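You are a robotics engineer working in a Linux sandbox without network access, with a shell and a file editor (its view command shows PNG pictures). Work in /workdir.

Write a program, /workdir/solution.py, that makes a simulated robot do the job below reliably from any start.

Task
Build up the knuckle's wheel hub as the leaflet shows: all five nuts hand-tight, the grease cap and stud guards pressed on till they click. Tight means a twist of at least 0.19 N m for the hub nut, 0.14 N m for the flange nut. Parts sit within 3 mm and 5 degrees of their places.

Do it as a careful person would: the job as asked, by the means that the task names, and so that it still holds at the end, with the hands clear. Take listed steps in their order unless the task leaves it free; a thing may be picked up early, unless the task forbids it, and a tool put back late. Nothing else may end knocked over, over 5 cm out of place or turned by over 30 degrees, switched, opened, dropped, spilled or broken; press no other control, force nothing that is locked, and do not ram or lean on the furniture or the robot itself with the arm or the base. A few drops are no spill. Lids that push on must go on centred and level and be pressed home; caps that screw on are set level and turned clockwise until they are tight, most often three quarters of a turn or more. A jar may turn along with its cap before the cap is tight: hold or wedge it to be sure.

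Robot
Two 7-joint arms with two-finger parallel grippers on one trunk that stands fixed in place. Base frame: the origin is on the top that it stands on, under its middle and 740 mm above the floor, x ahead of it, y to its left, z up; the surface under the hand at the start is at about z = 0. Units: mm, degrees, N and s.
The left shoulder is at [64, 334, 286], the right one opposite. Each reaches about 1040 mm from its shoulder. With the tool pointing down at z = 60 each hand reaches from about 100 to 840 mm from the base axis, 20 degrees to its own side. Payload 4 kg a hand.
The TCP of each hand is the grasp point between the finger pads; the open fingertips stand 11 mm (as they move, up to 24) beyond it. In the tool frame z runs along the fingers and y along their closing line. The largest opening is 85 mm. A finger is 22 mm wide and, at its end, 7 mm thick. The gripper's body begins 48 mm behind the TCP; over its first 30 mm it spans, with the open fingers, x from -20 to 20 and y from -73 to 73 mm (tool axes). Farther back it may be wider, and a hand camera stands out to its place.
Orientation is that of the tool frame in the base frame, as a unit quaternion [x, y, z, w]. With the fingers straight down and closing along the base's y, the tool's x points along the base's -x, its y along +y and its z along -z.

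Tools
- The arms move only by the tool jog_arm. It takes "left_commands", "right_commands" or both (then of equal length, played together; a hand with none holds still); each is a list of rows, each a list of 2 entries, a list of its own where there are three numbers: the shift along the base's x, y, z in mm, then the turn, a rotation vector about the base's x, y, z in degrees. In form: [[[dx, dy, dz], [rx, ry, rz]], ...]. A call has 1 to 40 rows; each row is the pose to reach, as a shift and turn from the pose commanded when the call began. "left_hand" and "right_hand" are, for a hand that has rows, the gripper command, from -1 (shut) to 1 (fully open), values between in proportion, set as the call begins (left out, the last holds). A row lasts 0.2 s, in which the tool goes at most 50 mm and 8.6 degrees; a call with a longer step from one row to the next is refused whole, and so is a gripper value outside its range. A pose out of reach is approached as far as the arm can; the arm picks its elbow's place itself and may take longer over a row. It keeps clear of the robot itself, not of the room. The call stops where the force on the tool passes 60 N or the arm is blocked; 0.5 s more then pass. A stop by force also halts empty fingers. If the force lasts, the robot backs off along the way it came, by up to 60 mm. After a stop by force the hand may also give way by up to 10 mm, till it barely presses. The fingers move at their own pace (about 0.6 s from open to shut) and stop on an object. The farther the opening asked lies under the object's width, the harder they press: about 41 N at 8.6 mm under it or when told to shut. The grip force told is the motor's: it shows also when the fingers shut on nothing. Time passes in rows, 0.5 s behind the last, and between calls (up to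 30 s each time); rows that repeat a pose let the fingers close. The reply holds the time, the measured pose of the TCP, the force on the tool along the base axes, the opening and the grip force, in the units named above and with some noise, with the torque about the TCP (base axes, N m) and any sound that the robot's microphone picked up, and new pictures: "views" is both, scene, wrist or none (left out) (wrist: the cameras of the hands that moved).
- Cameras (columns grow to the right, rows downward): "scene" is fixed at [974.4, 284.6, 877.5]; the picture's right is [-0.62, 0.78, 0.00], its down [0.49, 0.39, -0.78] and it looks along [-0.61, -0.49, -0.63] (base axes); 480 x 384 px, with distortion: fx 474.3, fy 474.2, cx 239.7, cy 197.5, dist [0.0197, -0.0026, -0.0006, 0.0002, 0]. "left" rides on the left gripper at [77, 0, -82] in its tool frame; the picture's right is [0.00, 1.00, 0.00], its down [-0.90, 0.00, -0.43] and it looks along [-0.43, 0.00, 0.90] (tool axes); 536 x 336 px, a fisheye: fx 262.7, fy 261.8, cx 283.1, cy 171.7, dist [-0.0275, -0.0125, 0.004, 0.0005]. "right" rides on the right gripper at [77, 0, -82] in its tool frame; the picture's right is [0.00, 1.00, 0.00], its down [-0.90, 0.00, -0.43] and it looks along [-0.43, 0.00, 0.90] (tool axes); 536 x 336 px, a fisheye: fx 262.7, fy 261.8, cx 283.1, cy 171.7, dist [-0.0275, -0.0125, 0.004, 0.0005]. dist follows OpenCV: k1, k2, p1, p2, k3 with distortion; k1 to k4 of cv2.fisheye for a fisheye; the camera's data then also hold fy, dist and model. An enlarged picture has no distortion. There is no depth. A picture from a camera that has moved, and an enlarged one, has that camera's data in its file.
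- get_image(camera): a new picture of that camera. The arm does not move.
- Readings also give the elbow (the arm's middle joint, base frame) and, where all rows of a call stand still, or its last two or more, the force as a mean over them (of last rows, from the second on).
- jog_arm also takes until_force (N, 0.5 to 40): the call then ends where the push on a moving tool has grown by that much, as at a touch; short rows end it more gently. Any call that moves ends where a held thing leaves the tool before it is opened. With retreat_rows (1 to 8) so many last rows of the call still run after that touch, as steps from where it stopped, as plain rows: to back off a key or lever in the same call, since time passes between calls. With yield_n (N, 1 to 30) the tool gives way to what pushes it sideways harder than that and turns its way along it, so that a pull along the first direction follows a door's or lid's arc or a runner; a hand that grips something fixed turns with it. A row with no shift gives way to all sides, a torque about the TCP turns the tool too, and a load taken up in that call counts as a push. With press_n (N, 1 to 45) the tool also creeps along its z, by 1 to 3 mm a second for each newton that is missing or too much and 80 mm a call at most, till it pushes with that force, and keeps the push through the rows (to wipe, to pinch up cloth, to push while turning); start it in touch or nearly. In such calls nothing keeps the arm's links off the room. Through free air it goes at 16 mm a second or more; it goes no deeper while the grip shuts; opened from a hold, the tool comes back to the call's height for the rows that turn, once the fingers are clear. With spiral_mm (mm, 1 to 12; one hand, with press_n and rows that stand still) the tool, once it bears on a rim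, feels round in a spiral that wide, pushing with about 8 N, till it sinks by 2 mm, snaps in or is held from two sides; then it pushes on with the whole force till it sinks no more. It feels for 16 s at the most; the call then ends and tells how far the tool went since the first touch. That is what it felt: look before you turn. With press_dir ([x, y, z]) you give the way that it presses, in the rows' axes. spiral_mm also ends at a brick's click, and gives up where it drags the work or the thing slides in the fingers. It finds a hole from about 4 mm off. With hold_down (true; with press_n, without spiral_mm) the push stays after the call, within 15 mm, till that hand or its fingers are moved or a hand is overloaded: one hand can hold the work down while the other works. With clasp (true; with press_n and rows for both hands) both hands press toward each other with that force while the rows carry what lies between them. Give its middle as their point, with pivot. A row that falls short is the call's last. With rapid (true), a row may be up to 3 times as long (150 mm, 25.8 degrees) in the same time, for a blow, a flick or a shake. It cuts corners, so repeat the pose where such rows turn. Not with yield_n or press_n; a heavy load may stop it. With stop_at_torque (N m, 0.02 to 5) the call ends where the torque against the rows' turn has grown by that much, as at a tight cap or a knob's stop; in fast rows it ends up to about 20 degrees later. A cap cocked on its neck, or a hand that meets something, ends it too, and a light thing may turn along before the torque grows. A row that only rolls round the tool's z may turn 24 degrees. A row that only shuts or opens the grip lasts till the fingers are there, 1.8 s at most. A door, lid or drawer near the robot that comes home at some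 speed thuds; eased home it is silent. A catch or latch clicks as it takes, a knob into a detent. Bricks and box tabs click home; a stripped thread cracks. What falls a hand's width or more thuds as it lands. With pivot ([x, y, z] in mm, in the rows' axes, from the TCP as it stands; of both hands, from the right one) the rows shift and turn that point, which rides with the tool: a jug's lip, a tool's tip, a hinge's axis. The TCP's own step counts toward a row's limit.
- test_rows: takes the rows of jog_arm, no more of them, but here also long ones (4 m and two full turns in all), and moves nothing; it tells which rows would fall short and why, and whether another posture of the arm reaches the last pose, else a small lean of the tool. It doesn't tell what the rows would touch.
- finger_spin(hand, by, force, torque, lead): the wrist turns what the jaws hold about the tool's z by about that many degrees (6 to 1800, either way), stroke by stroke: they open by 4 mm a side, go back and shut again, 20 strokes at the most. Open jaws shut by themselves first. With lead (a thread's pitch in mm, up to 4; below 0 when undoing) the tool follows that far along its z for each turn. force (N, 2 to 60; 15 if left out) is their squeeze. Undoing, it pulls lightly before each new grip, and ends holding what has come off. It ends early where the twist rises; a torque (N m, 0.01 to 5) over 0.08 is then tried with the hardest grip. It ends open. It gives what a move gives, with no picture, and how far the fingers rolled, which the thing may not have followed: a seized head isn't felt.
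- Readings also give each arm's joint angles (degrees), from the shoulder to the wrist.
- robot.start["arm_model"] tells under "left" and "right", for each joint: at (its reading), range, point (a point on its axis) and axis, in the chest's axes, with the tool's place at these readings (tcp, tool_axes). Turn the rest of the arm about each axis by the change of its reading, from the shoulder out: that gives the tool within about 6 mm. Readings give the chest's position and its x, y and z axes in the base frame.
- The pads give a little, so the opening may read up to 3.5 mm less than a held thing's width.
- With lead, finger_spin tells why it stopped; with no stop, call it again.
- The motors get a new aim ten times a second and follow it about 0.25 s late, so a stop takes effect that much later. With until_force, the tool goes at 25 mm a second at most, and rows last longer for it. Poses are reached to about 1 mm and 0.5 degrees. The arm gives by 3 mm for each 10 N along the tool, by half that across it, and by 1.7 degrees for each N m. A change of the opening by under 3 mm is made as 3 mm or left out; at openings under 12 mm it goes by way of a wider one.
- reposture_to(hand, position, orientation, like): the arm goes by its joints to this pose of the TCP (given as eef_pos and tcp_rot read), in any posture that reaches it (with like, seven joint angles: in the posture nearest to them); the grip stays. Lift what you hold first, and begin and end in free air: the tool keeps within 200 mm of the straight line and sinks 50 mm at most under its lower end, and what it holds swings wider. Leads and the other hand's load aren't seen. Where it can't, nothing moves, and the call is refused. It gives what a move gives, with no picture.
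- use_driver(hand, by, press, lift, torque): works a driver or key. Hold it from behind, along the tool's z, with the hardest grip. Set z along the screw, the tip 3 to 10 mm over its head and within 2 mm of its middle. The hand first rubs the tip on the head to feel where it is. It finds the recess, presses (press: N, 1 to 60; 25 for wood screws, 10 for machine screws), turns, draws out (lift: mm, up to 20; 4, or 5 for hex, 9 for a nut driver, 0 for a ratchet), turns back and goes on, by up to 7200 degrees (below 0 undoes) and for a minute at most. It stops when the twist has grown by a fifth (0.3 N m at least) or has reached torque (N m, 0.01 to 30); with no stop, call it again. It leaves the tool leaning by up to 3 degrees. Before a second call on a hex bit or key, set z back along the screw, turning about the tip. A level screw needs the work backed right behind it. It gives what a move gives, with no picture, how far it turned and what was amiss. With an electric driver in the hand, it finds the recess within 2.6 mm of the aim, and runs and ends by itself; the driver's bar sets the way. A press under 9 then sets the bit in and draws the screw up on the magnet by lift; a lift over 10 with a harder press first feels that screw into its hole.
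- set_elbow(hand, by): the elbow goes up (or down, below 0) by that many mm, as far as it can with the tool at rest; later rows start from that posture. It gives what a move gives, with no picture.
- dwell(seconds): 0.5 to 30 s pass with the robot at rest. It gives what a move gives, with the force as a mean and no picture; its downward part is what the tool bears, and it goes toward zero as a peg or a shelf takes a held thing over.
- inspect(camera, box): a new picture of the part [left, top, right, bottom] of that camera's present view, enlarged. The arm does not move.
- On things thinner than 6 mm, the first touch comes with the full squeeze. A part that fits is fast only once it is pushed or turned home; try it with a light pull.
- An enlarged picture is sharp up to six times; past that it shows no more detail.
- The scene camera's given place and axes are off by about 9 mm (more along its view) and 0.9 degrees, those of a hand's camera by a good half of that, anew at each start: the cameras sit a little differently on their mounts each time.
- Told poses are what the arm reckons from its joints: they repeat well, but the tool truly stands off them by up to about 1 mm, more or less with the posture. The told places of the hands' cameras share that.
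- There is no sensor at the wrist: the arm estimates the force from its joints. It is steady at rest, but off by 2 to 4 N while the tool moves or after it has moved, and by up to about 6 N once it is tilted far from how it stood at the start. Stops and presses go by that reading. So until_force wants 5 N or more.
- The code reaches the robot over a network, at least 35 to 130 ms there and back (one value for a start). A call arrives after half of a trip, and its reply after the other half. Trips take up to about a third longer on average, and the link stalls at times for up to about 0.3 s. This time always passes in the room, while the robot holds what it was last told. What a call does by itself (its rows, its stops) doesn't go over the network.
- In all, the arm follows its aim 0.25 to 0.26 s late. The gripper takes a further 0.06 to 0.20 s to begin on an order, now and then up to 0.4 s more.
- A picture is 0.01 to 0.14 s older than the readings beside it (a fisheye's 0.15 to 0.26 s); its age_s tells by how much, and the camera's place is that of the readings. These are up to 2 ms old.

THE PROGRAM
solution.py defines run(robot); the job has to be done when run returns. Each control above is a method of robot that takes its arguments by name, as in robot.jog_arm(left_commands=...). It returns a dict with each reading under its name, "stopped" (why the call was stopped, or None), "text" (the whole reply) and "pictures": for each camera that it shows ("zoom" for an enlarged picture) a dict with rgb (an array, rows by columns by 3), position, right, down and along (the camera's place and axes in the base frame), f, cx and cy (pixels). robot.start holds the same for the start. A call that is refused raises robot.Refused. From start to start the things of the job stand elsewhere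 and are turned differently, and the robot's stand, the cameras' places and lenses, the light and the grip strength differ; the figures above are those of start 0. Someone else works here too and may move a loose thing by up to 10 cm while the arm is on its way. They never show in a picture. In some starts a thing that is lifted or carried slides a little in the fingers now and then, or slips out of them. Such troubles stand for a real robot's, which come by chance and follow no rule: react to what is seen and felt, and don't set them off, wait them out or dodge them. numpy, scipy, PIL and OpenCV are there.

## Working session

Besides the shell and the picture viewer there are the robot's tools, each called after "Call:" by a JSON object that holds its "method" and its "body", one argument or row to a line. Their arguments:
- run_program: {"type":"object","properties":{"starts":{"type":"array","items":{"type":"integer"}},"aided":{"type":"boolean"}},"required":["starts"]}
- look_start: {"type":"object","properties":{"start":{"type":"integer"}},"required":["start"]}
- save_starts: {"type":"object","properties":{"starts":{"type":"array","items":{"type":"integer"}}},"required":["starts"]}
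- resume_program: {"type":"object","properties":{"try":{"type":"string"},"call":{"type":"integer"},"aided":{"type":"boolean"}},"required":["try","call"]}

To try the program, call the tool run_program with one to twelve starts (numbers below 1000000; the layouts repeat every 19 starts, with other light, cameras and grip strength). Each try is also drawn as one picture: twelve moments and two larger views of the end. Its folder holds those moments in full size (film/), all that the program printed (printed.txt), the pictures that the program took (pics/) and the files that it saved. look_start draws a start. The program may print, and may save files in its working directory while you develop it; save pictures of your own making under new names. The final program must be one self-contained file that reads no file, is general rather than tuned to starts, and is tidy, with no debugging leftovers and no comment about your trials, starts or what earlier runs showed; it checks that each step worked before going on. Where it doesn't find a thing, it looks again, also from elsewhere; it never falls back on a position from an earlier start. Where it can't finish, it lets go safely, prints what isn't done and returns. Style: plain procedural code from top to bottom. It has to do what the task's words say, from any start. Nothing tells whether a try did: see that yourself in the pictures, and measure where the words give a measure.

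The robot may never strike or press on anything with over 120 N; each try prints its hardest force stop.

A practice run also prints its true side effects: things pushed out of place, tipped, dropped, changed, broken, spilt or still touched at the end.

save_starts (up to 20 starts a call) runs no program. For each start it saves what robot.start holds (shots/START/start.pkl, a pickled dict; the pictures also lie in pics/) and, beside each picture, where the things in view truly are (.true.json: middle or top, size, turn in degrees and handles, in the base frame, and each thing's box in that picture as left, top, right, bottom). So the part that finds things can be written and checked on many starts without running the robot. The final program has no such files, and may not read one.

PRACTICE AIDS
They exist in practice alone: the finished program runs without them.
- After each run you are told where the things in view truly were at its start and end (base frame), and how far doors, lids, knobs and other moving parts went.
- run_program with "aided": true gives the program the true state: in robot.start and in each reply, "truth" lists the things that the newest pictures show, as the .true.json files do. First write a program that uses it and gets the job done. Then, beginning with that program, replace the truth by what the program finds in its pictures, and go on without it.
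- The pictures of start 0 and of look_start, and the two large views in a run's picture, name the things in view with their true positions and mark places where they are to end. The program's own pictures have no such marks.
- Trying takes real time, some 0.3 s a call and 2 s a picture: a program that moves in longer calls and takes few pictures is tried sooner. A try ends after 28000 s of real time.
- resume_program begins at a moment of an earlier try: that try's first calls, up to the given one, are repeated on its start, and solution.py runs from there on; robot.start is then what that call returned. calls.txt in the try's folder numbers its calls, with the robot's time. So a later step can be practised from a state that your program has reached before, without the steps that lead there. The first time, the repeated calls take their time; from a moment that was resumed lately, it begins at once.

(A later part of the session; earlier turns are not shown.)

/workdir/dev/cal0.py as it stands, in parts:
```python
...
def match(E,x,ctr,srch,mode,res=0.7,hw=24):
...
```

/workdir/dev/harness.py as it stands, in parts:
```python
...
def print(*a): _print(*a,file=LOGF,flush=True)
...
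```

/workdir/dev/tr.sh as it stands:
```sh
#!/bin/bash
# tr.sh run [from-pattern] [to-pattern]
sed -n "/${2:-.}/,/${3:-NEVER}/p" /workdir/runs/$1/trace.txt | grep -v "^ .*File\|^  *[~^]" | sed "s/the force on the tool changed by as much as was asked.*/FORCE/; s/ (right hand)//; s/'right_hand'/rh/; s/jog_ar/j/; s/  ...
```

```bash
cd /workdir; dev/tr.sh 022_start50 "^130 " | grep -v "look$" | cut -c1-200 | head -36; sed -n '/^13[5-9]/p;/^14[0-3]/p' runs/022_start50/calls.txt | cut -c1-200; ls runs/022_start50/film
```

```text
130 j 3 {'until_force': 14} t279 [428.2 229.2 26.6] F [-1.1 -0.5 1.4] op 28.8 0 q3 -8 
131 j 1 {rh: -1.0} t280 [428.2 229.2 26.8] F [-1. -0.6 1.8] op 19.7 35 q3 -8 
132 j 3 t281 [427.3 230.3 56.5] F [-1.2 -0.8 0.2] op 0.0 28 q3 -8 stopped in row 3: the held thing left the tool
Going on after trouble with the bush: stopped in row 3: the held thing left the tool; the commanded pose is now the measured one
133 j 23 t286 [421.1 -30.1 430.3] F [-1. 1.1 -0.5] op 0.0 28 q3 5 
134 j 12 t290 [353. 37.8 429.8] F [-1.9 -1.9 0.8] op 0.0 28 q3 -13 
135 j 4 t291 [410. 109.7 389.7] F [-2.7 -0.5 -0.2] op 0.0 28 q3 -12 
 TRUTH guide bush [428.0, 259.0, 9.0] 57.0 77 [-7.0, 24.0]
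 GONE hub nut [396.6 77. -0.4]
 NEW bush [415.7 268.7 4.8] tilt 78 s 1.73
 PICK bush [415.7 268.7 4.8] yaw -21.2 axis [49.1 -27.1] tilt 78 slant 28 askew 50
137 j 3 t294 [352.8 37.8 430.6] F [0.1 0. 0.8] op 0.0 28 q3 -13 
138 repost 0 t298 [393.9 1.1 430.3] F [-2.2 -0.6 1.2] op 0.0 28 q3 0 
139 j 19 {rh: -0.29} t302 [434.9 217.4 106.7] F [-1.9 -0.9 -1.2] op 30.0 0 q3 -7 
 TRUTH guide bush [428.0, 259.0, 9.0] 57.0 77 [-7.0, 24.0]
141 j 5 t304 [443.1 252. 48.1] F [-1.6 -1.4 1.1] op 30.0 0 q3 -5 
142 j 2 t305 [442.4 251. 47.3] F [-0.7 -1.3 0.1] op 30.0 0 q3 -5 
143 j 3 {'until_force': 14} t307 [441.6 251.2 26.7] F [-1.1 -0.3 0.3] op 30.0 0 q3 -5 
144 j 1 {rh: -1.0} t308 [442. 251.4 27.6] F [-1.2 -0.5 -0.1] op 19.7 35 q3 -5 
145 j 3 t309 [442.6 251.2 56.5] F [-1.9 0.8 -1.3] op 19.7 35 q3 -5 
 TRUTH guide bush [430.0, 260.0, 38.0] 57.0 77 [23.0, 53.0]
 INHAND bush shift [-0.2 0.1 -0.1] turn [0. 0.4 0.2] rel [99.8 566.4 34.6] yaw -30.0 axis [48.8 -27.1] q 0.88
147 j 26 t315 [416.3 230.8 83.8] F [1.5 -0.7 -5.1] op 19.7 35 q3 -57 the right upper arm leant on something, up to 71 N | hardest press of base, trunk or arm so far: 66 N | stopped in row 26
Going on after trouble with the bush: stopped in row 26: the arm was blocked (upper arm on something outside); the commanded pose is now the measured one
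148 j 4 t317 [417.6 232.2 87.1] F [1.3 -1.4 -0.5] op 19.7 34 q3 -57 the right upper arm leant on something, up to 66 N | hardest press of base, trunk or arm so far: 66 N | stopped in row 3: 
Going on after trouble with the bush: stopped in row 3: the arm was blocked (upper arm on something outside); the commanded pose is now the measured one
149 j 4 t318 [413.4 232.5 85.8] F [-0.2 -1.1 -3.9] op 19.7 35 q3 -58 the right upper arm leant on something, up to 59 N | hardest press of base, trunk or arm so far: 66 N | stopped in row 3:
Going on after trouble with the bush: stopped in row 3: the arm was blocked (upper arm on something outside); the commanded pose is now the measured one
150 j 4 t319 [416.5 233.9 90.8] F [-0.3 0.3 1.5] op 19.7 35 q3 -58 the right upper arm leant on something, up to 74 N | hardest press of base, trunk or arm so far: 73 N | stopped in row 3: t
Going on after trouble with the bush: stopped in row 3: the arm was blocked (upper arm on something outside); the commanded pose is now the measured one
151 j 4 t320 [415. 230.9 84.] F [1. -3.5 -3.7] op 19.7 35 q3 -57 the right upper arm leant on something, up to 70 N | hardest press of base, trunk or arm so far: 73 N | stopped in row 2: the
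Going on after trouble with the bush: stopped in row 2: the arm was blocked (upper arm on something outside); the commanded pose is now the measured one
152 j 4 t321 [415.4 231.5 85.] F [1.4 -2.1 -0.9] op 19.7 35 q3 -58 the right upper arm leant on something, up to 62 N | hardest press of base, trunk or arm so far: 73 N | stopped in row 2: t
Going on after trouble with the bush: stopped in row 2: the arm was blocked (upper arm on something outside); the commanded pose is now the measured one
153 j 4 t322 [414.2 231.4 85.1] F [1.9 -2.7 -3.2] op 19.7 34 q3 -57 the right upper arm leant on something, up to 57 N | hardest press of base, trunk or arm so far: 73 N | stopped in row 2: 
Going on after trouble with the bush: stopped in row 2: the arm was blocked (upper arm on something outside); the commanded pose is now the measured one
135 291.0 s jog_arm
136 291.1 s inspect
137 293.5 s jog_arm
138 297.8 s reposture_to
139 302.1 s jog_arm
140 302.2 s inspect
141 304.5 s jog_arm
142 305.4 s jog_arm
143 307.0 s jog_arm
00_0s.png
01_23s.png
02_45s.png
03_67s.png
04_87s.png
05_105s.png
06_127s.png
07_157s.png
08_199s.png
09_238s.png
10_286s.png
11_330s.png
```

View /workdir/runs/022_start50/film.png

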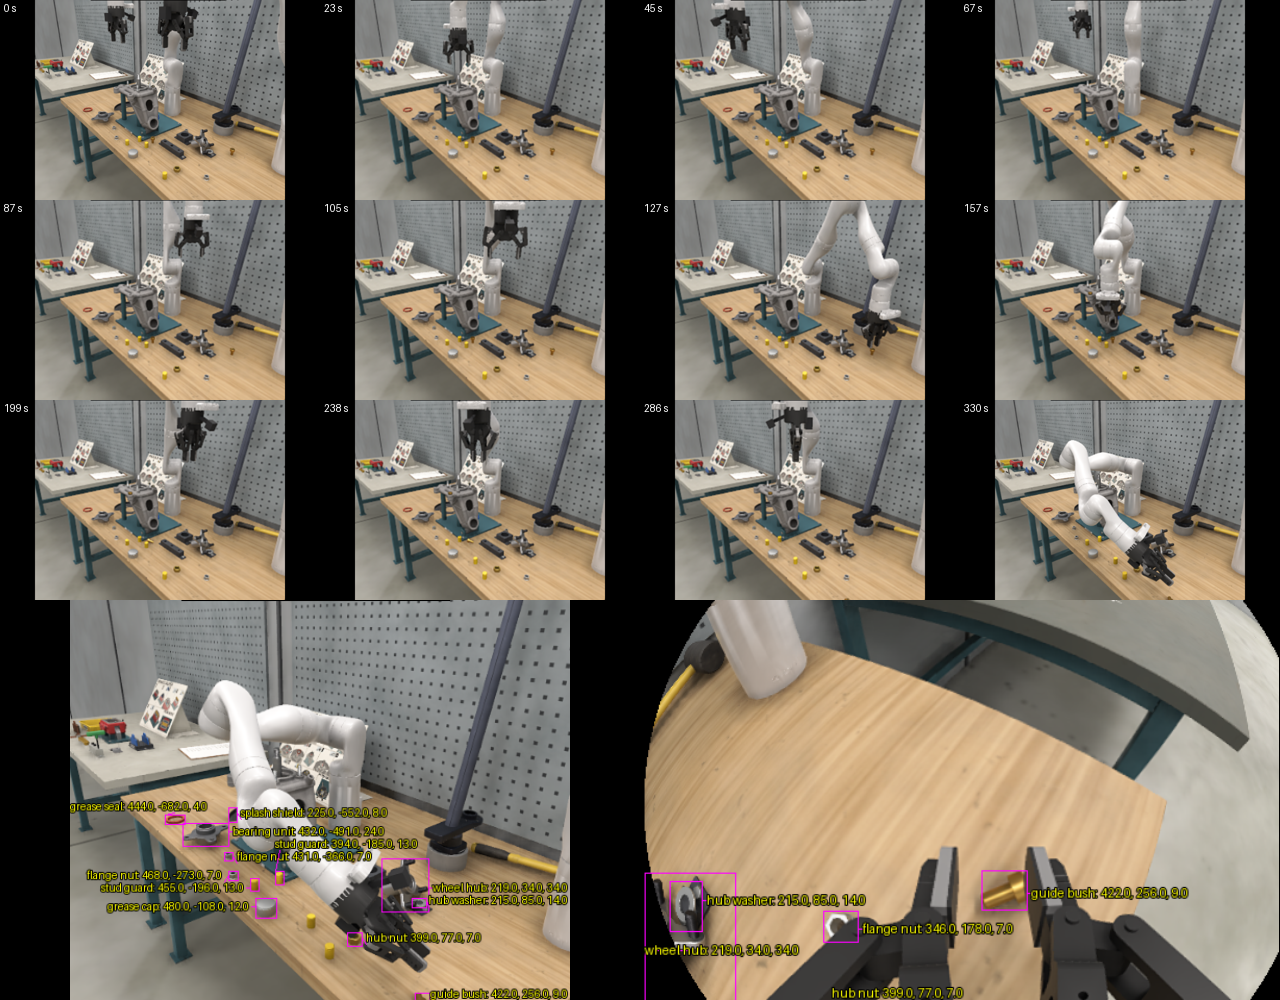

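```bash
cd /workdir; grep -h "blocked\|leant" runs/021_start31/trace.txt | cut -c1-330 | head -3; grep -c "leant\|hardest press" runs/022_*/trace.txt; python3 - <<'E'
import re,glob,numpy as np
for f in sorted(glob.glob('runs/022_*/trace.txt')):
    prev=0; out=[]
    for l in open(f):
        m=re.match(r'(\d+) (\w+) L?(\d+) .*?t\d+ \[(.*?)\].* q3 (-?\d+)',l)
        if m:
            q=int(m[5])
            if abs(q)>24 and abs(q-prev)>5: out.append(f'{m[1]}:{m[3]}r {prev}>{q} z{float(m[4].split()[2]):.0f}')
            prev=q
    print(f[9:16],' | '.join(out))
E
```

```text
156 jog_ar 23  t334 [ 205.  -425.2  343.9] F [-0.6 -1.6 -1.4] op 3.6 39 q3 -20 stopped in row 23 (right hand): the arm was blocked
Going on after trouble with the shield: stopped in row 23 (right hand): the arm was blocked; the commanded pose is now the measured one
runs/022_start39/trace.txt:0
runs/022_start40/trace.txt:0
runs/022_start41/trace.txt:0
runs/022_start42/trace.txt:0
runs/022_start43/trace.txt:0
runs/022_start44/trace.txt:0
runs/022_start45/trace.txt:0
runs/022_start46/trace.txt:0
runs/022_start47/trace.txt:0
runs/022_start49/trace.txt:0
runs/022_start50/trace.txt:14
runs/022_start51/trace.txt:0
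start39 86:34r -15>34 z280 | 113:26r 6>38 z429 | 114:17r 38>30 z115 | 137:31r -15>36 z283 | 144:8r 37>31 z431 | 149:0r 10>33 z430 | 298:0r -20>-52 z266 | 299:23r -52>-30 z430 | 312:27r 3>30 z294 | 346:23r 1>-25 z320 | 384:23r -3>29 z323 | 404:27r -2>26 z327 | 509:26r -1>30 z323
start40 120:0r 8>28 z430 | 184:22r -5>28 z292 | 319:25r 1>-35 z321 | 389:25r -9>26 z328
start41 119:0r 21>29 z431 | 233:26r -3>35 z294 | 300:25r 1>-32 z321 | 338:23r -3>28 z324 | 358:29r -2>26 z326 | 475:20r -18>-30 z105 | 498:34r -22>26 z320 | 556:18r -16>30 z55
start42 122:0r 9>29 z430 | 244:28r -2>32 z294 | 265:0r -20>-53 z266 | 266:23r -53>-28 z430 | 357:7r 12>25 z429 | 411:29r -5>-43 z319 | 417:8r -46>-40 z430 | 431:20r -4>27 z377 | 450:23r -2>29 z323 | 474:24r -4>25 z326 | 510:25r -6>32 z324 | 559:2r 24>31 z321
start43 86:27r -1>25 z279 | 267:0r 1>-44 z274 | 268:0r -44>-50 z272 | 270:23r -53>-32 z430 | 284:33r -7>28 z294 | 319:23r 0>-27 z322 | 359:23r -3>29 z322 | 506:27r -3>30 z324
start44 88:30r -10>42 z282 | 235:0r -9>-51 z274 | 237:0r -51>-61 z268 | 238:26r -61>-35 z431 | 243:0r -3>-26 z430 | 269:0r -19>-45 z269 | 270:0r -45>-56 z267 | 271:32r -56>-29 z430 | 332:0r -8>-35 z431 | 335:5r -34>-28 z102 | 360:23r -3>29 z323
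start45 238:0r -12>-49 z274 | 240:0r -49>-60 z269 | 241:26r -60>-36 z431 | 342:23r -5>26 z380 | 361:23r -4>29 z324 | 417:25r -6>25 z326 | 587:25r -5>33 z324 | 619:26r -3>29 z319 | 637:7r 32>26 z422
start46 88:25r -1>29 z280 | 118:0r 11>31 z430 | 119:0r 31>52 z430 | 122:5r 48>37 z50 | 126:3r 33>39 z60 | 289:0r -5>-25 z273 | 339:22r 0>-26 z320 | 526:30r 1>26 z324
start47 117:0r 16>34 z430 | 132:40r -3>38 z138 | 133:12r 38>44 z57 | 136:22r 41>68 z430 | 151:26r 2>-26 z329 | 354:40r 1>57 z374 | 355:25r 57>50 z43 | 358:28r 49>93 z430 | 370:23r -20>-40 z379 | 391:18r 6>27 z430 | 482:0r 4>31 z430 | 537:28r -1>25 z326 | 645:27r 0>26 z317
start49 111:20r -6>-32 z105 | 113:6r -32>-42 z45 | 131:0r 19>38 z430 | 134:5r 35>27 z51 | 162:10r 18>25 z431 | 261:26r -2>37 z294 | 294:29r -1>34 z295 | 340:26r 2>-28 z321 | 360:40r 14>36 z230 | 371:13r 6>-31 z108 | 373:25r -31>-50 z377 | 379:16r -47>-41 z430 | 380:0r -41>-28 z430 | 392:23r -3>29 z323 | 411:26r -5>30 z327
start50 12:6r 10>25 z408 | 147:26r -5>-57 z84
start51 18:20r 12>25 z430 | 353:22r -3>26 z377 | 372:23r -2>29 z323 | 521:32r 2>34 z324
```

```bash
cd /workdir; dev/tr.sh 022_start41 "=== step 15" "=== step 16" | grep -v "look$" | cut -c1-200 | tail -17;  dev/tr.sh 022_start41 "=== step 17" | grep -v "look$" | grep "TRUTH\|INHAND\|PICK\|Going\|ONSEAT\|press_n\|GONE\|NEW\|: 10}" | cut -c1-200 | head -80
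```

```text
439 j 2 t1676 [282.2 -265.9 323.9] F [0. -1.3 -0.7] op 17.1 25 q3 14 
440 j 9 {'until_force': 10} t1677 [282.1 -265.8 313.7] F [-0.4 -0.9 1.7] op 17.1 25 q3 14 stopped in row 5: FORCE
 TRUTH stud guard [282.0, -266.0, 298.0] 72.0 3 [285.0, 311.0]
 INHAND guard shift [-0.2 0. 0.3] turn [0.4 -0.2 -0.6] rel [-34. 35.1 285.] yaw -104.2 axis [-0.1 -0.4] q 0.75
442 j 2 {'press_n': 12, 'spiral_mm': 4, 'press_dir': [-0.0, -0.0, -1.0]} t1681 [281. -265.5 294.1] F [-1.8 -0.8 1.3] op 17.1 24 q3 14 the right tool went since the first touch: [-0.9, 0.2, -
443 j 1 {'until_force': 10} t1682 [281. -265.5 294.] F [-3.5 -1.5 8.8] op 17.1 24 q3 14 
 TRUTH stud guard [281.0, -265.0, 278.0] 72.0 2 [265.0, 292.0]
 INHAND guard shift [-4.4 0.1 3.8] turn [-0.2 -2.1 0.1] rel [-38.2 38.5 261.7] yaw -104.4 axis [1.1 -1.6] q 0.63
445 j 10 {'press_n': 28, 'press_dir': [-0.0, -0.0, -1.0]} t1685 [280.9 -265.6 290.5] F [-7.2 -1.8 28.3] op 17.1 25 q3 14 
446 j 1 {rh: -0.41} t1687 [281.2 -265.5 291.7] F [-0.4 -1.4 -0.1] op 24.8 0 q3 14 heard: pop
447 j 6 t1689 [292.6 -238.7 419.2] F [-1.1 -0.1 -0.5] op 24.8 0 q3 7 
448 j 2 t1690 [292.7 -238.5 429.4] F [-0.5 -0.5 -0.5] op 24.8 0 q3 7 
449 j 7 t1692 [337.2 -270.6 430.1] F [-1.4 -0.2 0.5] op 24.8 0 q3 16 
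450 j 3 t1693 [283.3 -270.6 386.1] F [-0.4 -1. 1.] op 24.8 0 q3 16 
 TRUTH stud guard [280.0, -265.0, 280.0] 72.0 0 [267.0, 292.0]
 ONSEAT guard ('[-35. 35.1 268.] yaw 0.1 axis [2.5 0.1]', array([2.5, 0.7, 2.5])) q 0.68
=== step 16 call 451 wall 2110 guard
 PICK guard [388.2 9.2 25.] yaw 176.2 axis [-0. -0.] tilt 180 slant 50 askew 130
 INHAND guard shift [-1.3 -0.1 -1.2] turn [-0. 2.4 -0.4] rel [73.9 308.3 54.7] yaw 176.5 axis [-1.3 1.9] q 0.34
 PICK guard [403.9 100.3 17.3] yaw -149.6 axis [28.7 -49.6] tilt 90 slant 50 askew 40
 TRUTH stud guard [413.0, 76.0, 8.0] 30.0 90 [-2.0, 19.0]
 GONE guard [403.9 100.3 17.3]
 NEW guard [407.1 86.6 6.4] tilt 90 s 1.70
Going on after trouble with the guard: the guard is no longer where it was
 PICK guard [407.1 86.6 6.4] yaw 119.3 axis [29. -49.4] tilt 90 slant 50 askew 40
 TRUTH stud guard [413.0, 76.0, 8.0] 30.0 90 [-2.0, 19.0]
 TRUTH stud guard [413.0, 75.0, 39.0] 30.0 90 [29.0, 49.0]
 INHAND guard shift [-0. 0.1 0.1] turn [-0. -0.4 0.6] rel [92.7 385.7 36.1] yaw -110.3 axis [28.6 -49.6] q 0.82
 TRUTH stud guard [351.0, -337.0, 307.0] -160.0 179 [294.0, 320.0]
 INHAND guard shift [0. -0.1 -0.2] turn [0. -0.5 -0.1] rel [35. -34.4 295.7] yaw 120.6 axis [0.2 -0.2] q 0.69
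501 j 8 {'until_force': 10} t1798 [358.5 -350.1 313.5] F [0.3 -2.2 2.5] op 16.7 25 q3 26 stopped in row 4: FORCE
 TRUTH stud guard [351.0, -337.0, 300.0] -160.0 179 [287.0, 313.0]
 INHAND guard shift [0. 0.2 1.2] turn [-0. 3. 0.3] rel [34.1 -34.1 287.7] yaw 119.6 axis [-1.5 2.8] q 0.80
503 j 2 {'press_n': 12, 'spiral_mm': 4, 'press_dir': [-0.0, -0.0, -1.0]} t1816 [358.6 -351.8 313.] F [2. 0.8 8.2] op 16.7 25 q3 25 the right tool went since the first touch: [0.1, -1.4, -0.3
504 j 6 {'until_force': 10} t1817 [358. -352.3 313.3] F [0.4 -0.8 2.6] op 16.7 25 q3 25 stopped in row 3: FORCE
 TRUTH stud guard [350.0, -340.0, 300.0] -161.0 179 [287.0, 313.0]
 INHAND guard shift [-0.2 -0. 0.] turn [0. -0.7 -0.3] rel [33.5 -35.8 287.8] yaw 119.7 axis [-1.3 1.4] q 0.78
 TRUTH stud guard [350.0, -340.0, 308.0] -161.0 180 [295.0, 320.0]
 INHAND guard shift [-0. 0. -0.] turn [0. -0. -0.] rel [33.3 -36.5 294.9] yaw 119.7 axis [-1.4 2.2] q 0.78
509 j 8 {'until_force': 10} t1821 [359.7 -352.5 312.5] F [-0.3 -1. 2.3] op 16.7 24 q3 25 stopped in row 5: FORCE
 TRUTH stud guard [352.0, -339.0, 300.0] -160.0 178 [287.0, 313.0]
 INHAND guard shift [0. -0. 0.] turn [0. -0. -0.] rel [34.4 -35.4 287.8] yaw 120.3 axis [0.1 -0.3] q 0.78
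511 j 2 {'press_n': 12, 'spiral_mm': 4, 'press_dir': [-0.0, -0.0, -1.0]} t1839 [361. -351.1 312.5] F [-1. 0.1 10.1] op 16.7 25 q3 24 the right tool went since the first touch: [0.8, 1.2, 0.0
512 j 6 {'until_force': 10} t1840 [361.6 -352.2 312.5] F [0.7 -1.3 2.3] op 16.7 25 q3 24 stopped in row 3: FORCE
 TRUTH stud guard [353.0, -339.0, 300.0] -161.0 177 [287.0, 313.0]
 INHAND guard shift [-0. -0. -0.] turn [0. -0. -0.1] rel [36.4 -34.9 287.9] yaw 120.2 axis [-0.1 -0.7] q 0.79
 TRUTH stud guard [353.0, -339.0, 308.0] -161.0 177 [294.0, 321.0]
 INHAND guard shift [-0. 0. -0.] turn [-0. -0. 0.] rel [36. -34.7 295.4] yaw 120.1 axis [-0.1 -0.6] q 0.79
518 j 8 {'until_force': 10} t1845 [360. -351.9 312.4] F [0.6 -1.5 2.1] op 16.7 25 q3 24 stopped in row 5: FORCE
 TRUTH stud guard [352.0, -339.0, 300.0] -161.0 178 [287.0, 313.0]
 INHAND guard shift [0. -0. -0.] turn [0. 0. -0.] rel [34.8 -34.8 287.7] yaw 120.0 axis [0.1 -0.1] q 0.80
520 j 2 {'press_n': 12, 'spiral_mm': 4, 'press_dir': [-0.0, -0.0, -1.0]} t1862 [359.5 -353.3 312.4] F [0.6 1.2 8.9] op 16.7 25 q3 24 the right tool went since the first touch: [-0.4, -1.4, -
521 j 6 {'until_force': 10} t1864 [359.7 -353.6 312.3] F [0.9 -1.4 2.8] op 16.7 25 q3 23 stopped in row 3: FORCE
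 TRUTH stud guard [352.0, -341.0, 300.0] -161.0 177 [287.0, 313.0]
 INHAND guard shift [-0.2 -0.2 -0.1] turn [0. -0.3 -0.4] rel [34.5 -36.3 287.7] yaw 120.8 axis [-0.2 -0.7] q 0.77
Going on after trouble with the guard: the guard does not go onto its seat
 TRUTH stud guard [414.0, -535.0, 13.0] -101.0 180 [0.0, 26.0]
 ONSEAT guard None q 0.30
 PICK guard [410.2 -534.9 1.4] yaw -179.7 axis [-0.1 -0.2] tilt 0 slant 0 askew 0
 TRUTH stud guard [414.0, -535.0, 13.0] -101.0 180 [0.0, 26.0]
 NEW guard [414.4 -534.9 26.5] tilt 180 s 1.75
 TRUTH stud guard [414.0, -534.0, 44.0] -101.0 179 [31.0, 57.0]
 INHAND guard shift [-0.4 -0.1 1.5] turn [-0. 0.7 0.6] rel [98.2 -233.8 56.7] yaw 179.7 axis [0.3 -0.8] q 0.60
 TRUTH stud guard [410.0, -535.0, 13.0] -100.0 180 [0.0, 26.0]
 ONSEAT guard None q 0.29
 PICK guard [410.4 -534.9 25.6] yaw -179.2 axis [0.1 -0.1] tilt 180 slant 50 askew 130
 TRUTH stud guard [410.0, -535.0, 13.0] -100.0 180 [0.0, 26.0]
 TRUTH stud guard [411.0, -536.0, 43.0] -101.0 180 [30.0, 56.0]
 INHAND guard shift [0.1 0.1 -0.6] turn [0. 0.6 0.4] rel [96.3 -237.2 57.2] yaw -179.7 axis [0.3 0.5] q 0.75
 TRUTH stud guard [411.0, -533.0, 9.0] -29.0 90 [-2.0, 20.0]
 ONSEAT guard None q 0.30
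 PICK guard [415.6 -523.8 16.1] yaw 150.1 axis [-28.5 -49.7] tilt 90 slant 50 askew 40
 TRUTH stud guard [411.0, -533.0, 9.0] -29.0 90 [-2.0, 20.0]
 TRUTH stud guard [411.0, -532.0, 40.0] -32.0 91 [28.0, 52.0]
 INHAND guard shift [-0.1 -0.2 -0.] turn [0. -0.2 -0.6] rel [102. -222.9 43.3] yaw 152.3 axis [-27.5 -50.3] q 0.70
 TRUTH stud guard [348.0, -333.0, 306.0] -79.0 0 [293.0, 319.0]
 INHAND guard shift [0.1 -0.1 0.1] turn [-0. -0.2 0.] rel [34.7 -34.3 295.] yaw 0.2 axis [-0.1 -0.3] q 0.71
575 j 8 {'until_force': 10} t1979 [357.7 -347.8 311.1] F [2.3 -2.4 1.3] op 17.1 25 q3 10 stopped in row 5: FORCE
 TRUTH stud guard [349.0, -334.0, 298.0] -79.0 2 [285.0, 311.0]
 INHAND guard shift [0.3 -0.2 1.5] turn [-0. 3.2 0.1] rel [35.4 -34.5 285.2] yaw -0.2 axis [-1.5 3.1] q 0.68
577 j 2 {'press_n': 12, 'spiral_mm': 4, 'press_dir': [-0.0, -0.0, -1.0]} t1984 [358.1 -349.1 291.2] F [0.8 -1.8 3.] op 17.1 24 q3 10 the right tool went since the first touch: [0.9, -1.1, -2
578 j 1 {'until_force': 10} t1985 [358.1 -349.2 291.2] F [0.7 -1.7 8.1] op 17.1 24 q3 10 
 TRUTH stud guard [350.0, -334.0, 278.0] -79.0 0 [265.0, 291.0]
 INHAND guard shift [-2.7 0.1 2.9] turn [-0. -0. 0.] rel [33.2 -31.8 265.8] yaw -0.1 axis [-0.6 1.3] q 0.84
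580 j 10 {'press_n': 28, 'press_dir': [-0.0, -0.0, -1.0]} t1987 [358.2 -349.3 290.7] F [0.7 -2.4 27.5] op 17.1 25 q3 10 
 TRUTH stud guard [350.0, -334.0, 278.0] -78.0 0 [266.0, 291.0]
 ONSEAT guard ('[33.8 -34.4 266.1] yaw -0.0 axis [2.5 -0.2]', array([0.6, 0.8, 2.5])) q 0.71
```

```bash
cd /workdir; grep -o "heard: [a-z, ]*" runs/022_*/trace.txt | sed 's/.*heard/heard/' | sort | uniq -c; grep -n "heard: pop\|, pop" runs/022_*/trace.txt | cut -c1-170; dev/tr.sh 022_start47 "=== step 11" "=== step 12" | grep "TRUTH\|PICK\|until_force\|rh: -1\|NEW\|GONE\| j 1 t" | cut -c1-150; for s in 40 45 46 47 49; do echo $s; grep -B3 -A14 "is not in the fingers" runs/022_start$s/trace.txt | grep "NEW\|TRUTH\|\-1.0}\|Going" | head -4 | cut -c1-140; done
```

```text
      1 heard: pop
     35 heard: snap
     20 heard: snap 
      1 heard: thud
      1 heard: thud 
runs/022_start41/trace.txt:633:446 jog_ar 1 {'right_hand': -0.41} t1687 [ 281.2 -265.5  291.7] F [-0.4 -1.4 -0.1] op 24.8 0 q3 14 heard: pop
 PICK washer [214.2 84.4 12.] yaw 0.0 axis [-0. 0.] tilt 0 slant 0 askew 0
386 j 3 {'until_force': 14} t1459 [213.9 84.8 35.5] F [0.9 0.6 0.2] op 41.6 0 q3 -3 
387 j 1 {rh: -1.0} t1460 [213.7 85.1 36.2] F [0.9 0.8 0.2] op 32.0 26 q3 -3 
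 TRUTH hub washer [268.0, -106.0, 2.0] -30.0 180 [0.0, 3.0]
 TRUTH hub washer [268.0, -106.0, 2.0] -30.0 180 [0.0, 3.0]
 NEW washer [267.1 -105.4 -0.6] tilt 0 s 1.92
 PICK washer [267.1 -105.4 -0.6] yaw 0.0 axis [-0. -0.] tilt 0 slant 15 askew 15
 TRUTH hub washer [268.0, -106.0, 2.0] -30.0 180 [0.0, 3.0]
404 j 3 {'until_force': 14} t1492 [265.3 -104.1 26.3] F [-1. 0.9 -0.3] op 41.6 0 q3 3 
405 j 1 t1493 [266.7 -103.9 24.7] F [-1.1 1. 0.5] op 41.6 0 q3 2 
406 j 1 {rh: -1.0} t1495 [267. -102.9 28.7] F [-2.4 0.8 11.9] op 0.0 19 q3 2 
 NEW washer [277. -99.6 -0.5] tilt 0 s 1.92
 PICK washer [277. -99.6 -0.5] yaw -0.0 axis [-0. -0.] tilt 0 slant 20 askew 20
421 j 3 {'until_force': 14} t1529 [273.5 -97.7 26.9] F [0.2 0.1 1.] op 42.0 0 q3 6 
422 j 1 t1530 [273.9 -97.5 25.1] F [0.3 -0.4 3.] op 42.0 0 q3 6 
423 j 1 {rh: -1.0} t1531 [272.9 -95.4 29.7] F [-1.6 0.6 15.4] op 15.6 5 q3 5 
 TRUTH hub washer [276.0, -100.0, 2.0] -31.0 180 [0.0, 3.0]
 TRUTH hub washer [276.0, -100.0, 2.0] -31.0 180 [0.0, 3.0]
 NEW washer [276.3 -100.1 -0.5] tilt 0 s 1.92
 PICK washer [276.3 -100.1 -0.5] yaw -0.0 axis [0. -0.] tilt 0 slant 10 askew 10
 TRUTH hub washer [276.0, -100.0, 2.0] -31.0 180 [0.0, 3.0]
441 j 3 {'until_force': 14} t1569 [273.8 -99.2 26.4] F [-1. 0.6 1.6] op 41.6 0 q3 10 
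442 j 1 t1570 [273.3 -98.8 25.] F [-0.7 -0.8 3.6] op 41.6 0 q3 9 
443 j 1 {rh: -1.0} t1572 [273. -97.4 26.5] F [-0.4 0.7 1.5] op 0.0 18 q3 9 stopped in row 1: the held thing left the tool
 TRUTH hub washer [273.0, -98.0, 2.0] -30.0 180 [0.0, 3.0]
 TRUTH hub washer [273.0, -98.0, 2.0] -30.0 180 [0.0, 3.0]
 NEW washer [271.7 -100. -0.5] tilt 0 s 1.92
 PICK washer [271.7 -100. -0.5] yaw -0.0 axis [-0. -0.] tilt 0 slant 10 askew 10
 TRUTH hub washer [273.0, -98.0, 2.0] -30.0 180 [0.0, 3.0]
459 j 3 {'until_force': 14} t1608 [272.5 -98.2 25.7] F [-0.7 0.9 0.2] op 42.0 0 q3 2 
460 j 1 t1608 [272.7 -97.4 23.9] F [-1.6 -0.4 2.4] op 42.0 0 q3 3 
461 j 1 {rh: -1.0} t1610 [272.7 -96.6 28.] F [-1.5 -0.4 13.1] op 0.0 17 q3 2 
 TRUTH hub washer [274.0, -98.0, 2.0] -28.0 180 [0.0, 3.0]
 TRUTH hub washer [274.0, -98.0, 2.0] -28.0 180 [0.0, 3.0]
 NEW washer [273.6 -98.4 -0.5] tilt 0 s 1.92
 PICK washer [273.6 -98.4 -0.5] yaw 0.0 axis [-0. -0.] tilt 0 slant 10 askew 10
 TRUTH hub washer [274.0, -98.0, 2.0] -28.0 180 [0.0, 3.0]
476 j 3 {'until_force': 14} t1645 [270.3 -94.8 27.5] F [-0.7 0.1 0.5] op 42.0 0 q3 19 
477 j 1 t1646 [268.9 -94.1 24.5] F [-0.7 -0.5 3.7] op 42.0 0 q3 19 
478 j 1 {rh: -1.0} t1648 [268.1 -92.6 29.] F [-4.1 1.1 14.5] op 0.0 17 q3 18 
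 TRUTH hub washer [279.0, -93.0, 2.0] -26.0 180 [0.0, 3.0]
 TRUTH hub washer [279.0, -93.0, 2.0] -26.0 180 [0.0, 3.0]
 NEW washer [279.3 -96. -0.4] tilt 0 s 1.92
 PICK washer [279.3 -96. -0.4] yaw -0.0 axis [0. -0.] tilt 0 slant 5 askew 5
 TRUTH hub washer [279.0, -93.0, 2.0] -26.0 180 [0.0, 3.0]
494 j 3 {'until_force': 14} t1684 [281.3 -91.3 26.2] F [-0.8 0.7 0.3] op 42.0 0 q3 3 
495 j 1 t1685 [280.7 -90.8 24.7] F [-0.3 0.3 0.7] op 42.0 0 q3 3 
496 j 1 {rh: -1.0} t1686 [280.9 -88.9 28.7] F [-1.8 2.3 11.2] op 0.0 17 q3 3 
 TRUTH hub washer [280.0, -94.0, 2.0] -25.0 180 [0.0, 3.0]
 TRUTH hub washer [280.0, -94.0, 2.0] -25.0 180 [0.0, 3.0]
 NEW washer [280.5 -94.8 -0.4] tilt 0 s 1.92
 PICK washer [280.5 -94.8 -0.4] yaw -0.0 axis [0. 0.] tilt 0 slant 5 askew 5
 TRUTH hub washer [280.0, -94.0, 2.0] -25.0 180 [0.0, 3.0]
512 j 3 {'until_force': 14} t1721 [279.7 -93. 25.1] F [-0.5 -0.7 -0.1] op 42.0 0 q3 1 
513 j 1 t1722 [280. -92.8 23.6] F [-0.4 -1.4 -0.1] op 42.0 0 q3 1 
514 j 1 {rh: -1.0} t1723 [280.6 -92.7 25.] F [-0.8 0. 4.5] op 31.2 27 q3 1 
 TRUTH hub washer [278.0, -95.0, 31.0] -24.0 179 [29.0, 32.0]
 TRUTH hub washer [316.0, -300.0, 302.0] -70.0 179 [300.0, 304.0]
520 j 7 {'until_force': 10} t1733 [316.7 -299.4 303.1] F [-2.3 0.4 7.7] op 31.2 26 q3 21 
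 TRUTH hub washer [316.0, -300.0, 280.0] -70.0 180 [278.0, 281.0]
 TRUTH hub washer [316.0, -300.0, 277.0] -70.0 180 [276.0, 279.0]
40
374 jog_ar 1 {'right_hand': -1.0} t1399 [49.1 83.9 27. ] F [-0.7 -1.9  1. ] op 0.0 35 q3 -11 
Going on after trouble with the hub nut: the hub nut is not in the fingers
   NEW hub nut [ 16.7 144.5  -0.4] tilt 0 s 1.77
386 jog_ar 1 {'right_hand': -1.0} t1428 [ 19.1 145.4  27.2] F [-0.4 -2.9  1.3] op 24.1 44 q3 -9 
45
132 jog_ar 1 {'right_hand': -1.0} t259 [ 237.3 -668.9   30.9] F [ 1.8 -0.7  0.7] op 0.0 28 q3 2 
Going on after trouble with the shield: the shield is not in the fingers
   NEW shield [ 369.2 -786.6    1.5] tilt 0 s 1.80
145 jog_ar 1 {'right_hand': -1.0} t284 [ 277.2 -754.5   29. ] F [ 0.9 -0.9  0.1] op 3.3 31 q3 3 
46
153 jog_ar 1 {'right_hand': -1.0} t285 [ 434.1 -414.6   54. ] F [-1.7  1.9  4.4] op 0.0 25 q3 12 
Going on after trouble with the bearing: the bearing is not in the fingers
   NEW bearing [ 401.6 -457.9   -0. ] tilt 0 s 1.70
165 jog_ar 1 {'right_hand': -1.0} t310 [ 400.9 -457.2   53.2] F [-0.8  1.8 -0.1] op 52.0 35 q3 7 
47
186 jog_ar 1 {'right_hand': -1.0} t367 [ 419.9 -274.3   29.5] F [-0.4  0.2 -0.2] op 0.0 22 q3 -7 
Going on after trouble with the flange nut: the flange nut is not in the fingers
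   NEW flange nut [ 433.  -338.    -0.2] tilt 0 s 1.75
198 jog_ar 1 {'right_hand': -1.0} t400 [  31.6 -138.1   28.5] F [ 0.  -1.9 -1.1] op 17.2 27 q3 -17 
49
325 jog_ar 1 {'right_hand': -1.0} t1318 [ 416.2 -712.5   24.2] F [1.3 1.9 5.2] op 0.0 33 q3 0 
Going on after trouble with the seal: the seal is not in the fingers
   NEW seal [ 457.  -775.6    1.1] tilt 0 s 1.86
337 jog_ar 1 {'right_hand': -1.0} t1339 [ 457.5 -775.2   20.8] F [-0.1 -0.5  0.5] op 56.5 42 q3 2 grep: warning: stray \ before -
grep: warning: stray \ before -
grep: warning: stray \ before -
grep: warning: stray \ before -
grep: warning: stray \ before -
```

```bash
cd /workdir; ls; wc -l src/*; cat src/00_head* src/02_frames* src/05_shapes*
```

```text
dev
pics
runs
shots
solution.py
src
start0
v
   25 src/00_head.py
   56 src/02_frames.py
  127 src/05_shapes.py
  123 src/07_models.py
  184 src/10_motion.py
  164 src/20_camera.py
   64 src/30_knuckle.py
  223 src/35_finding.py
  245 src/40_planning.py
  382 src/50_steps.py
   23 src/60_run.py
 1616 total
import re
from itertools import product

import cv2
import numpy as np
from scipy.ndimage import binary_erosion
from scipy.optimize import least_squares
from scipy.spatial import cKDTree
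from scipy.spatial.distance import cdist
from scipy.spatial.transform import Rotation as Rot

X, Y, Z = np.eye(3)
FLIP = np.diag([1.0, -1.0, -1.0])

SHOULDER = {'left': np.array([60.0, 330.0, 285.7]), 'right': np.array([60.0, -330.0, 285.7])}
INWARD = {'left': -1, 'right': 1}
UPPER_ARM, FOREARM, WRIST_TO_TCP = 420.8, 314.4, 309.5
PERCH_HEIGHT = 454.0  # of the wrist over the shoulder
JOINT_LIMITS = np.array([175, 126, 175, 145, 175, 117, 175])

world = {'hand': 'right'}
readings = {}
things = []
fitted = []

# ---------------------------------------------------------------- frames

def turn(axis, degrees):
    """Rotation matrix about an axis."""
    axis = np.asarray(axis, float)
    return Rot.from_rotvec(axis / np.linalg.norm(axis) * degrees, degrees=True).as_matrix()


def frame(place=(0, 0, 0), axes=np.eye(3)):
    pose = np.eye(4)
    pose[:3, :3], pose[:3, 3] = axes, place
    return pose


def upright(x, y, z=0.0, yaw=0.0):
    return frame([x, y, z], turn(Z, yaw))


def facing_down(yaw, lean=0.0):
    """Tool axes with the camera toward yaw and the wrist leaning that way by lean."""
    return turn(Z, yaw) @ turn(Y, lean) @ FLIP


def shifted(pose, shift):
    return frame(pose[:3, 3] + shift, pose[:3, :3])


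def placed(pose, points):
    return np.asarray(points, float) @ pose[:3, :3].T + pose[:3, 3]


def wrapped(degrees, period=360.0):
    return (degrees + period / 2) % period - period / 2


def heading(vector):
    return np.degrees(np.arctan2(vector[1], vector[0]))


def angle_between(a, b):
    return np.degrees(np.arctan2(np.linalg.norm(np.cross(a, b)), np.dot(a, b)))


def tipping(start, end):
    """The shortest rotation that takes one direction into another."""
    axis = np.cross(start, end)
    if np.linalg.norm(axis) < 1e-9:
        axis = np.cross(start, X if abs(start[0]) < 0.9 else Y)
    return turn(axis, angle_between(start, end))


def gap(a, b):
    """Distance and angle between two poses."""
    return np.linalg.norm(a[:3, 3] - b[:3, 3]), np.degrees(Rot.from_matrix(a[:3, :3].T @ b[:3, :3]).magnitude())


# ---------------------------------------------------------------- shapes

def lathe(profile, at=(0, 0)):
    """A round piece from (radius, height) pairs, bottom to top."""
    radii, heights = np.array(profile, float).T
    return dict(at=np.array(at, float), radii=radii, heights=heights)


def rod(radius, low, high, at=(0, 0)):
    return lathe([(radius, low), (radius, high)], at)


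def prism(corners, low, high):
    """An upright piece over the convex hull of the corners."""
    corners = cv2.convexHull(np.array(corners, np.float32))[:, 0].astype(float)
    sides = np.roll(corners, -1, 0) - corners
    normals = sides[:, ::-1] * [1, -1] / np.linalg.norm(sides, axis=1)[:, None]
    return dict(corners=corners, normals=normals, limits=(normals * corners).sum(1), heights=np.array([low, high], float))


def block(x0, x1, y0, y1, low, high):
    return prism([(x0, y0), (x1, y0), (x1, y1), (x0, y1)], low, high)


def circle(radius, count, at=(0, 0), first=0.0, span=None):
    angles = np.radians(first + (np.arange(count) * 360 / count if span is None else np.linspace(0, span, count)))
    return np.array(at) + radius * np.stack([np.cos(angles), np.sin(angles)], 1)


def four(x, y):
    return [(x, y), (-x, y), (-x, -y), (x, -y)]


def within(piece, points):
    z = points[..., 2]
    hit = (z >= piece['heights'][0]) & (z <= piece['heights'][-1])
    flat = points[hit][:, :2]
    if 'radii' in piece:
        hit[hit] = np.hypot(*(flat - piece['at']).T) <= np.interp(z[hit], piece['heights'], piece['radii'])
    else:
        hit[hit] = (flat @ piece['normals'].T <= piece['limits']).all(1)
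    return hit


def solid_at(shape, points):
    hit = np.any([within(piece, points) for piece in shape['pieces']], 0)
    for hole in shape['holes']:
        hit[hit] = ~within(hole, points[hit])
    return hit


def lumps_of(piece):
    """A piece as convex lumps, each given by its corners."""
    if 'radii' not in piece:
        return [np.array([(*c, z) for z in piece['heights'] for c in piece['corners']])]
    rims = [[(*c, z) for c in circle(r, 24, piece['at'])] for r, z in zip(piece['radii'], piece['heights'])]
    return [np.array(a + b) for a, b in zip(rims, rims[1:]) if a[0][2] < b[0][2]]


def lines_of(piece, spacing):
    """Points on the rims and corners of a piece, each with its tangent."""
    rows = []
    if 'radii' in piece:
        for radius, z in zip(piece['radii'], piece['heights']):
            rows += [(*(piece['at'] + radius * c), z, -c[1], c[0], 0)
                     for c in circle(1, max(16, int(2 * np.pi * radius / spacing)), first=z)]
        return np.array(rows)
    low, high = piece['heights']
    for k, (a, b) in enumerate(zip(piece['corners'], np.roll(piece['corners'], -1, 0))):
        length = np.linalg.norm(b - a)
        count = max(1, round(length / spacing))
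        rows += [(*(a + (b - a) * (i + 0.5) / count), z, *((b - a) / length), 0) for i in range(count) for z in (low, high)]
        if piece['normals'][k] @ piece['normals'][k - 1] < 0.8:
            rows += [(*a, z, 0, 0, 1) for z in np.arange(low + spacing / 2, high, spacing)]
    return np.array(rows)


def make_shape(pieces, holes=(), spacing=1.0, **facts):
    """A solid with its creases, and a cloud of points that fills it."""
    shape = dict(pieces=pieces, holes=holes, spacing=spacing, **facts)
    lines = np.vstack([lines_of(piece, spacing) for piece in [*pieces, *holes]])
    points, tangents = lines[:, :3], lines[:, 3:]
    across = np.cross(tangents, np.where(np.abs(tangents[:, 2:]) > 0.9, X, Z))
    ring = circle(1, 24, first=7.5)
    around = ring[:, :1, None] * across + ring[:, 1:, None] * np.cross(tangents, across)
    full = solid_at(shape, points + 0.15 * around)
    share = full.mean(0)
    crease = (share > 0.1) & (share < 0.9) & (np.abs(share - 0.5) > 0.06)
    outward = (around * ~full[..., None]).sum(0)[crease]
    shape['creases'] = points[crease], tangents[crease], outward / np.linalg.norm(outward, axis=1)[:, None]
    shape['lumps'] = [lump for piece in pieces for lump in lumps_of(piece)]
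    shape['hull'] = np.vstack(shape['lumps'])
    low, high = shape['hull'].min(0), shape['hull'].max(0)
    cell = np.minimum(np.minimum(4.0, 2 * spacing), (high - low) / 10)
    lattice = np.stack(np.meshgrid(*[np.arange(a + c / 2, b, c) for a, b, c in zip(low, high, cell)]), -1)
    inside = solid_at(shape, lattice)
    shape['filling'] = lattice[inside]
    skin = np.vstack([shape['creases'][0], lattice[inside & ~binary_erosion(inside)]])
    shape['skin'] = skin[np.unique(np.round(skin / (1.5 * spacing + 0.5)), axis=0, return_index=True)[1]]
    shape['painted'] = shape['filling'][shape['filling'][:, 2] > shape.get('bare', 0)]
    shape['middle'], shape['size'] = (low + high) / 2, high - low
    return shape


def edges_from(shape, eye):
    """The creases and outlines that an eye (in the shape's frame) sees, as points and tangents."""
    points, tangents, outward = ([part] for part in shape['creases'])
    for piece in shape['pieces']:
        if 'radii' not in piece:
            continue
        toward = eye[:2] - piece['at']
        for k in np.flatnonzero(np.diff(piece['radii']) == 0):
            radius = piece['radii'][k]
            z = np.arange(piece['heights'][k] + shape['spacing'] / 2, piece['heights'][k + 1], shape['spacing'])
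            if radius >= np.linalg.norm(toward):
                continue
            spread = np.degrees(np.arccos(radius / np.linalg.norm(toward)))
            for side in circle(1, 2, first=heading(toward) - spread, span=2 * spread):
                points.append(np.c_[np.tile(piece['at'] + radius * side, (len(z), 1)), z])
                tangents.append(np.tile(Z, (len(z), 1)))
                outward.append(np.tile([*side, 0], (len(z), 1)))
    points, tangents, outward = np.vstack(points), np.vstack(tangents), np.vstack(outward)
    rays = (eye - points) / np.linalg.norm(eye - points, axis=1)[:, None]
    steps = np.r_[np.geomspace(0.3, 10, 16), np.arange(13, 0.8 * np.linalg.norm(shape['size']), 3)]
    seen = ~solid_at(shape, points + 0.12 * outward + steps[:, None, None] * rays).any(0)
    seen &= (np.abs((rays * tangents).sum(1)) < 0.97) & (points[:, 2] >= shape.get('sunk', -1))
    return points[seen], tangents[seen]
```

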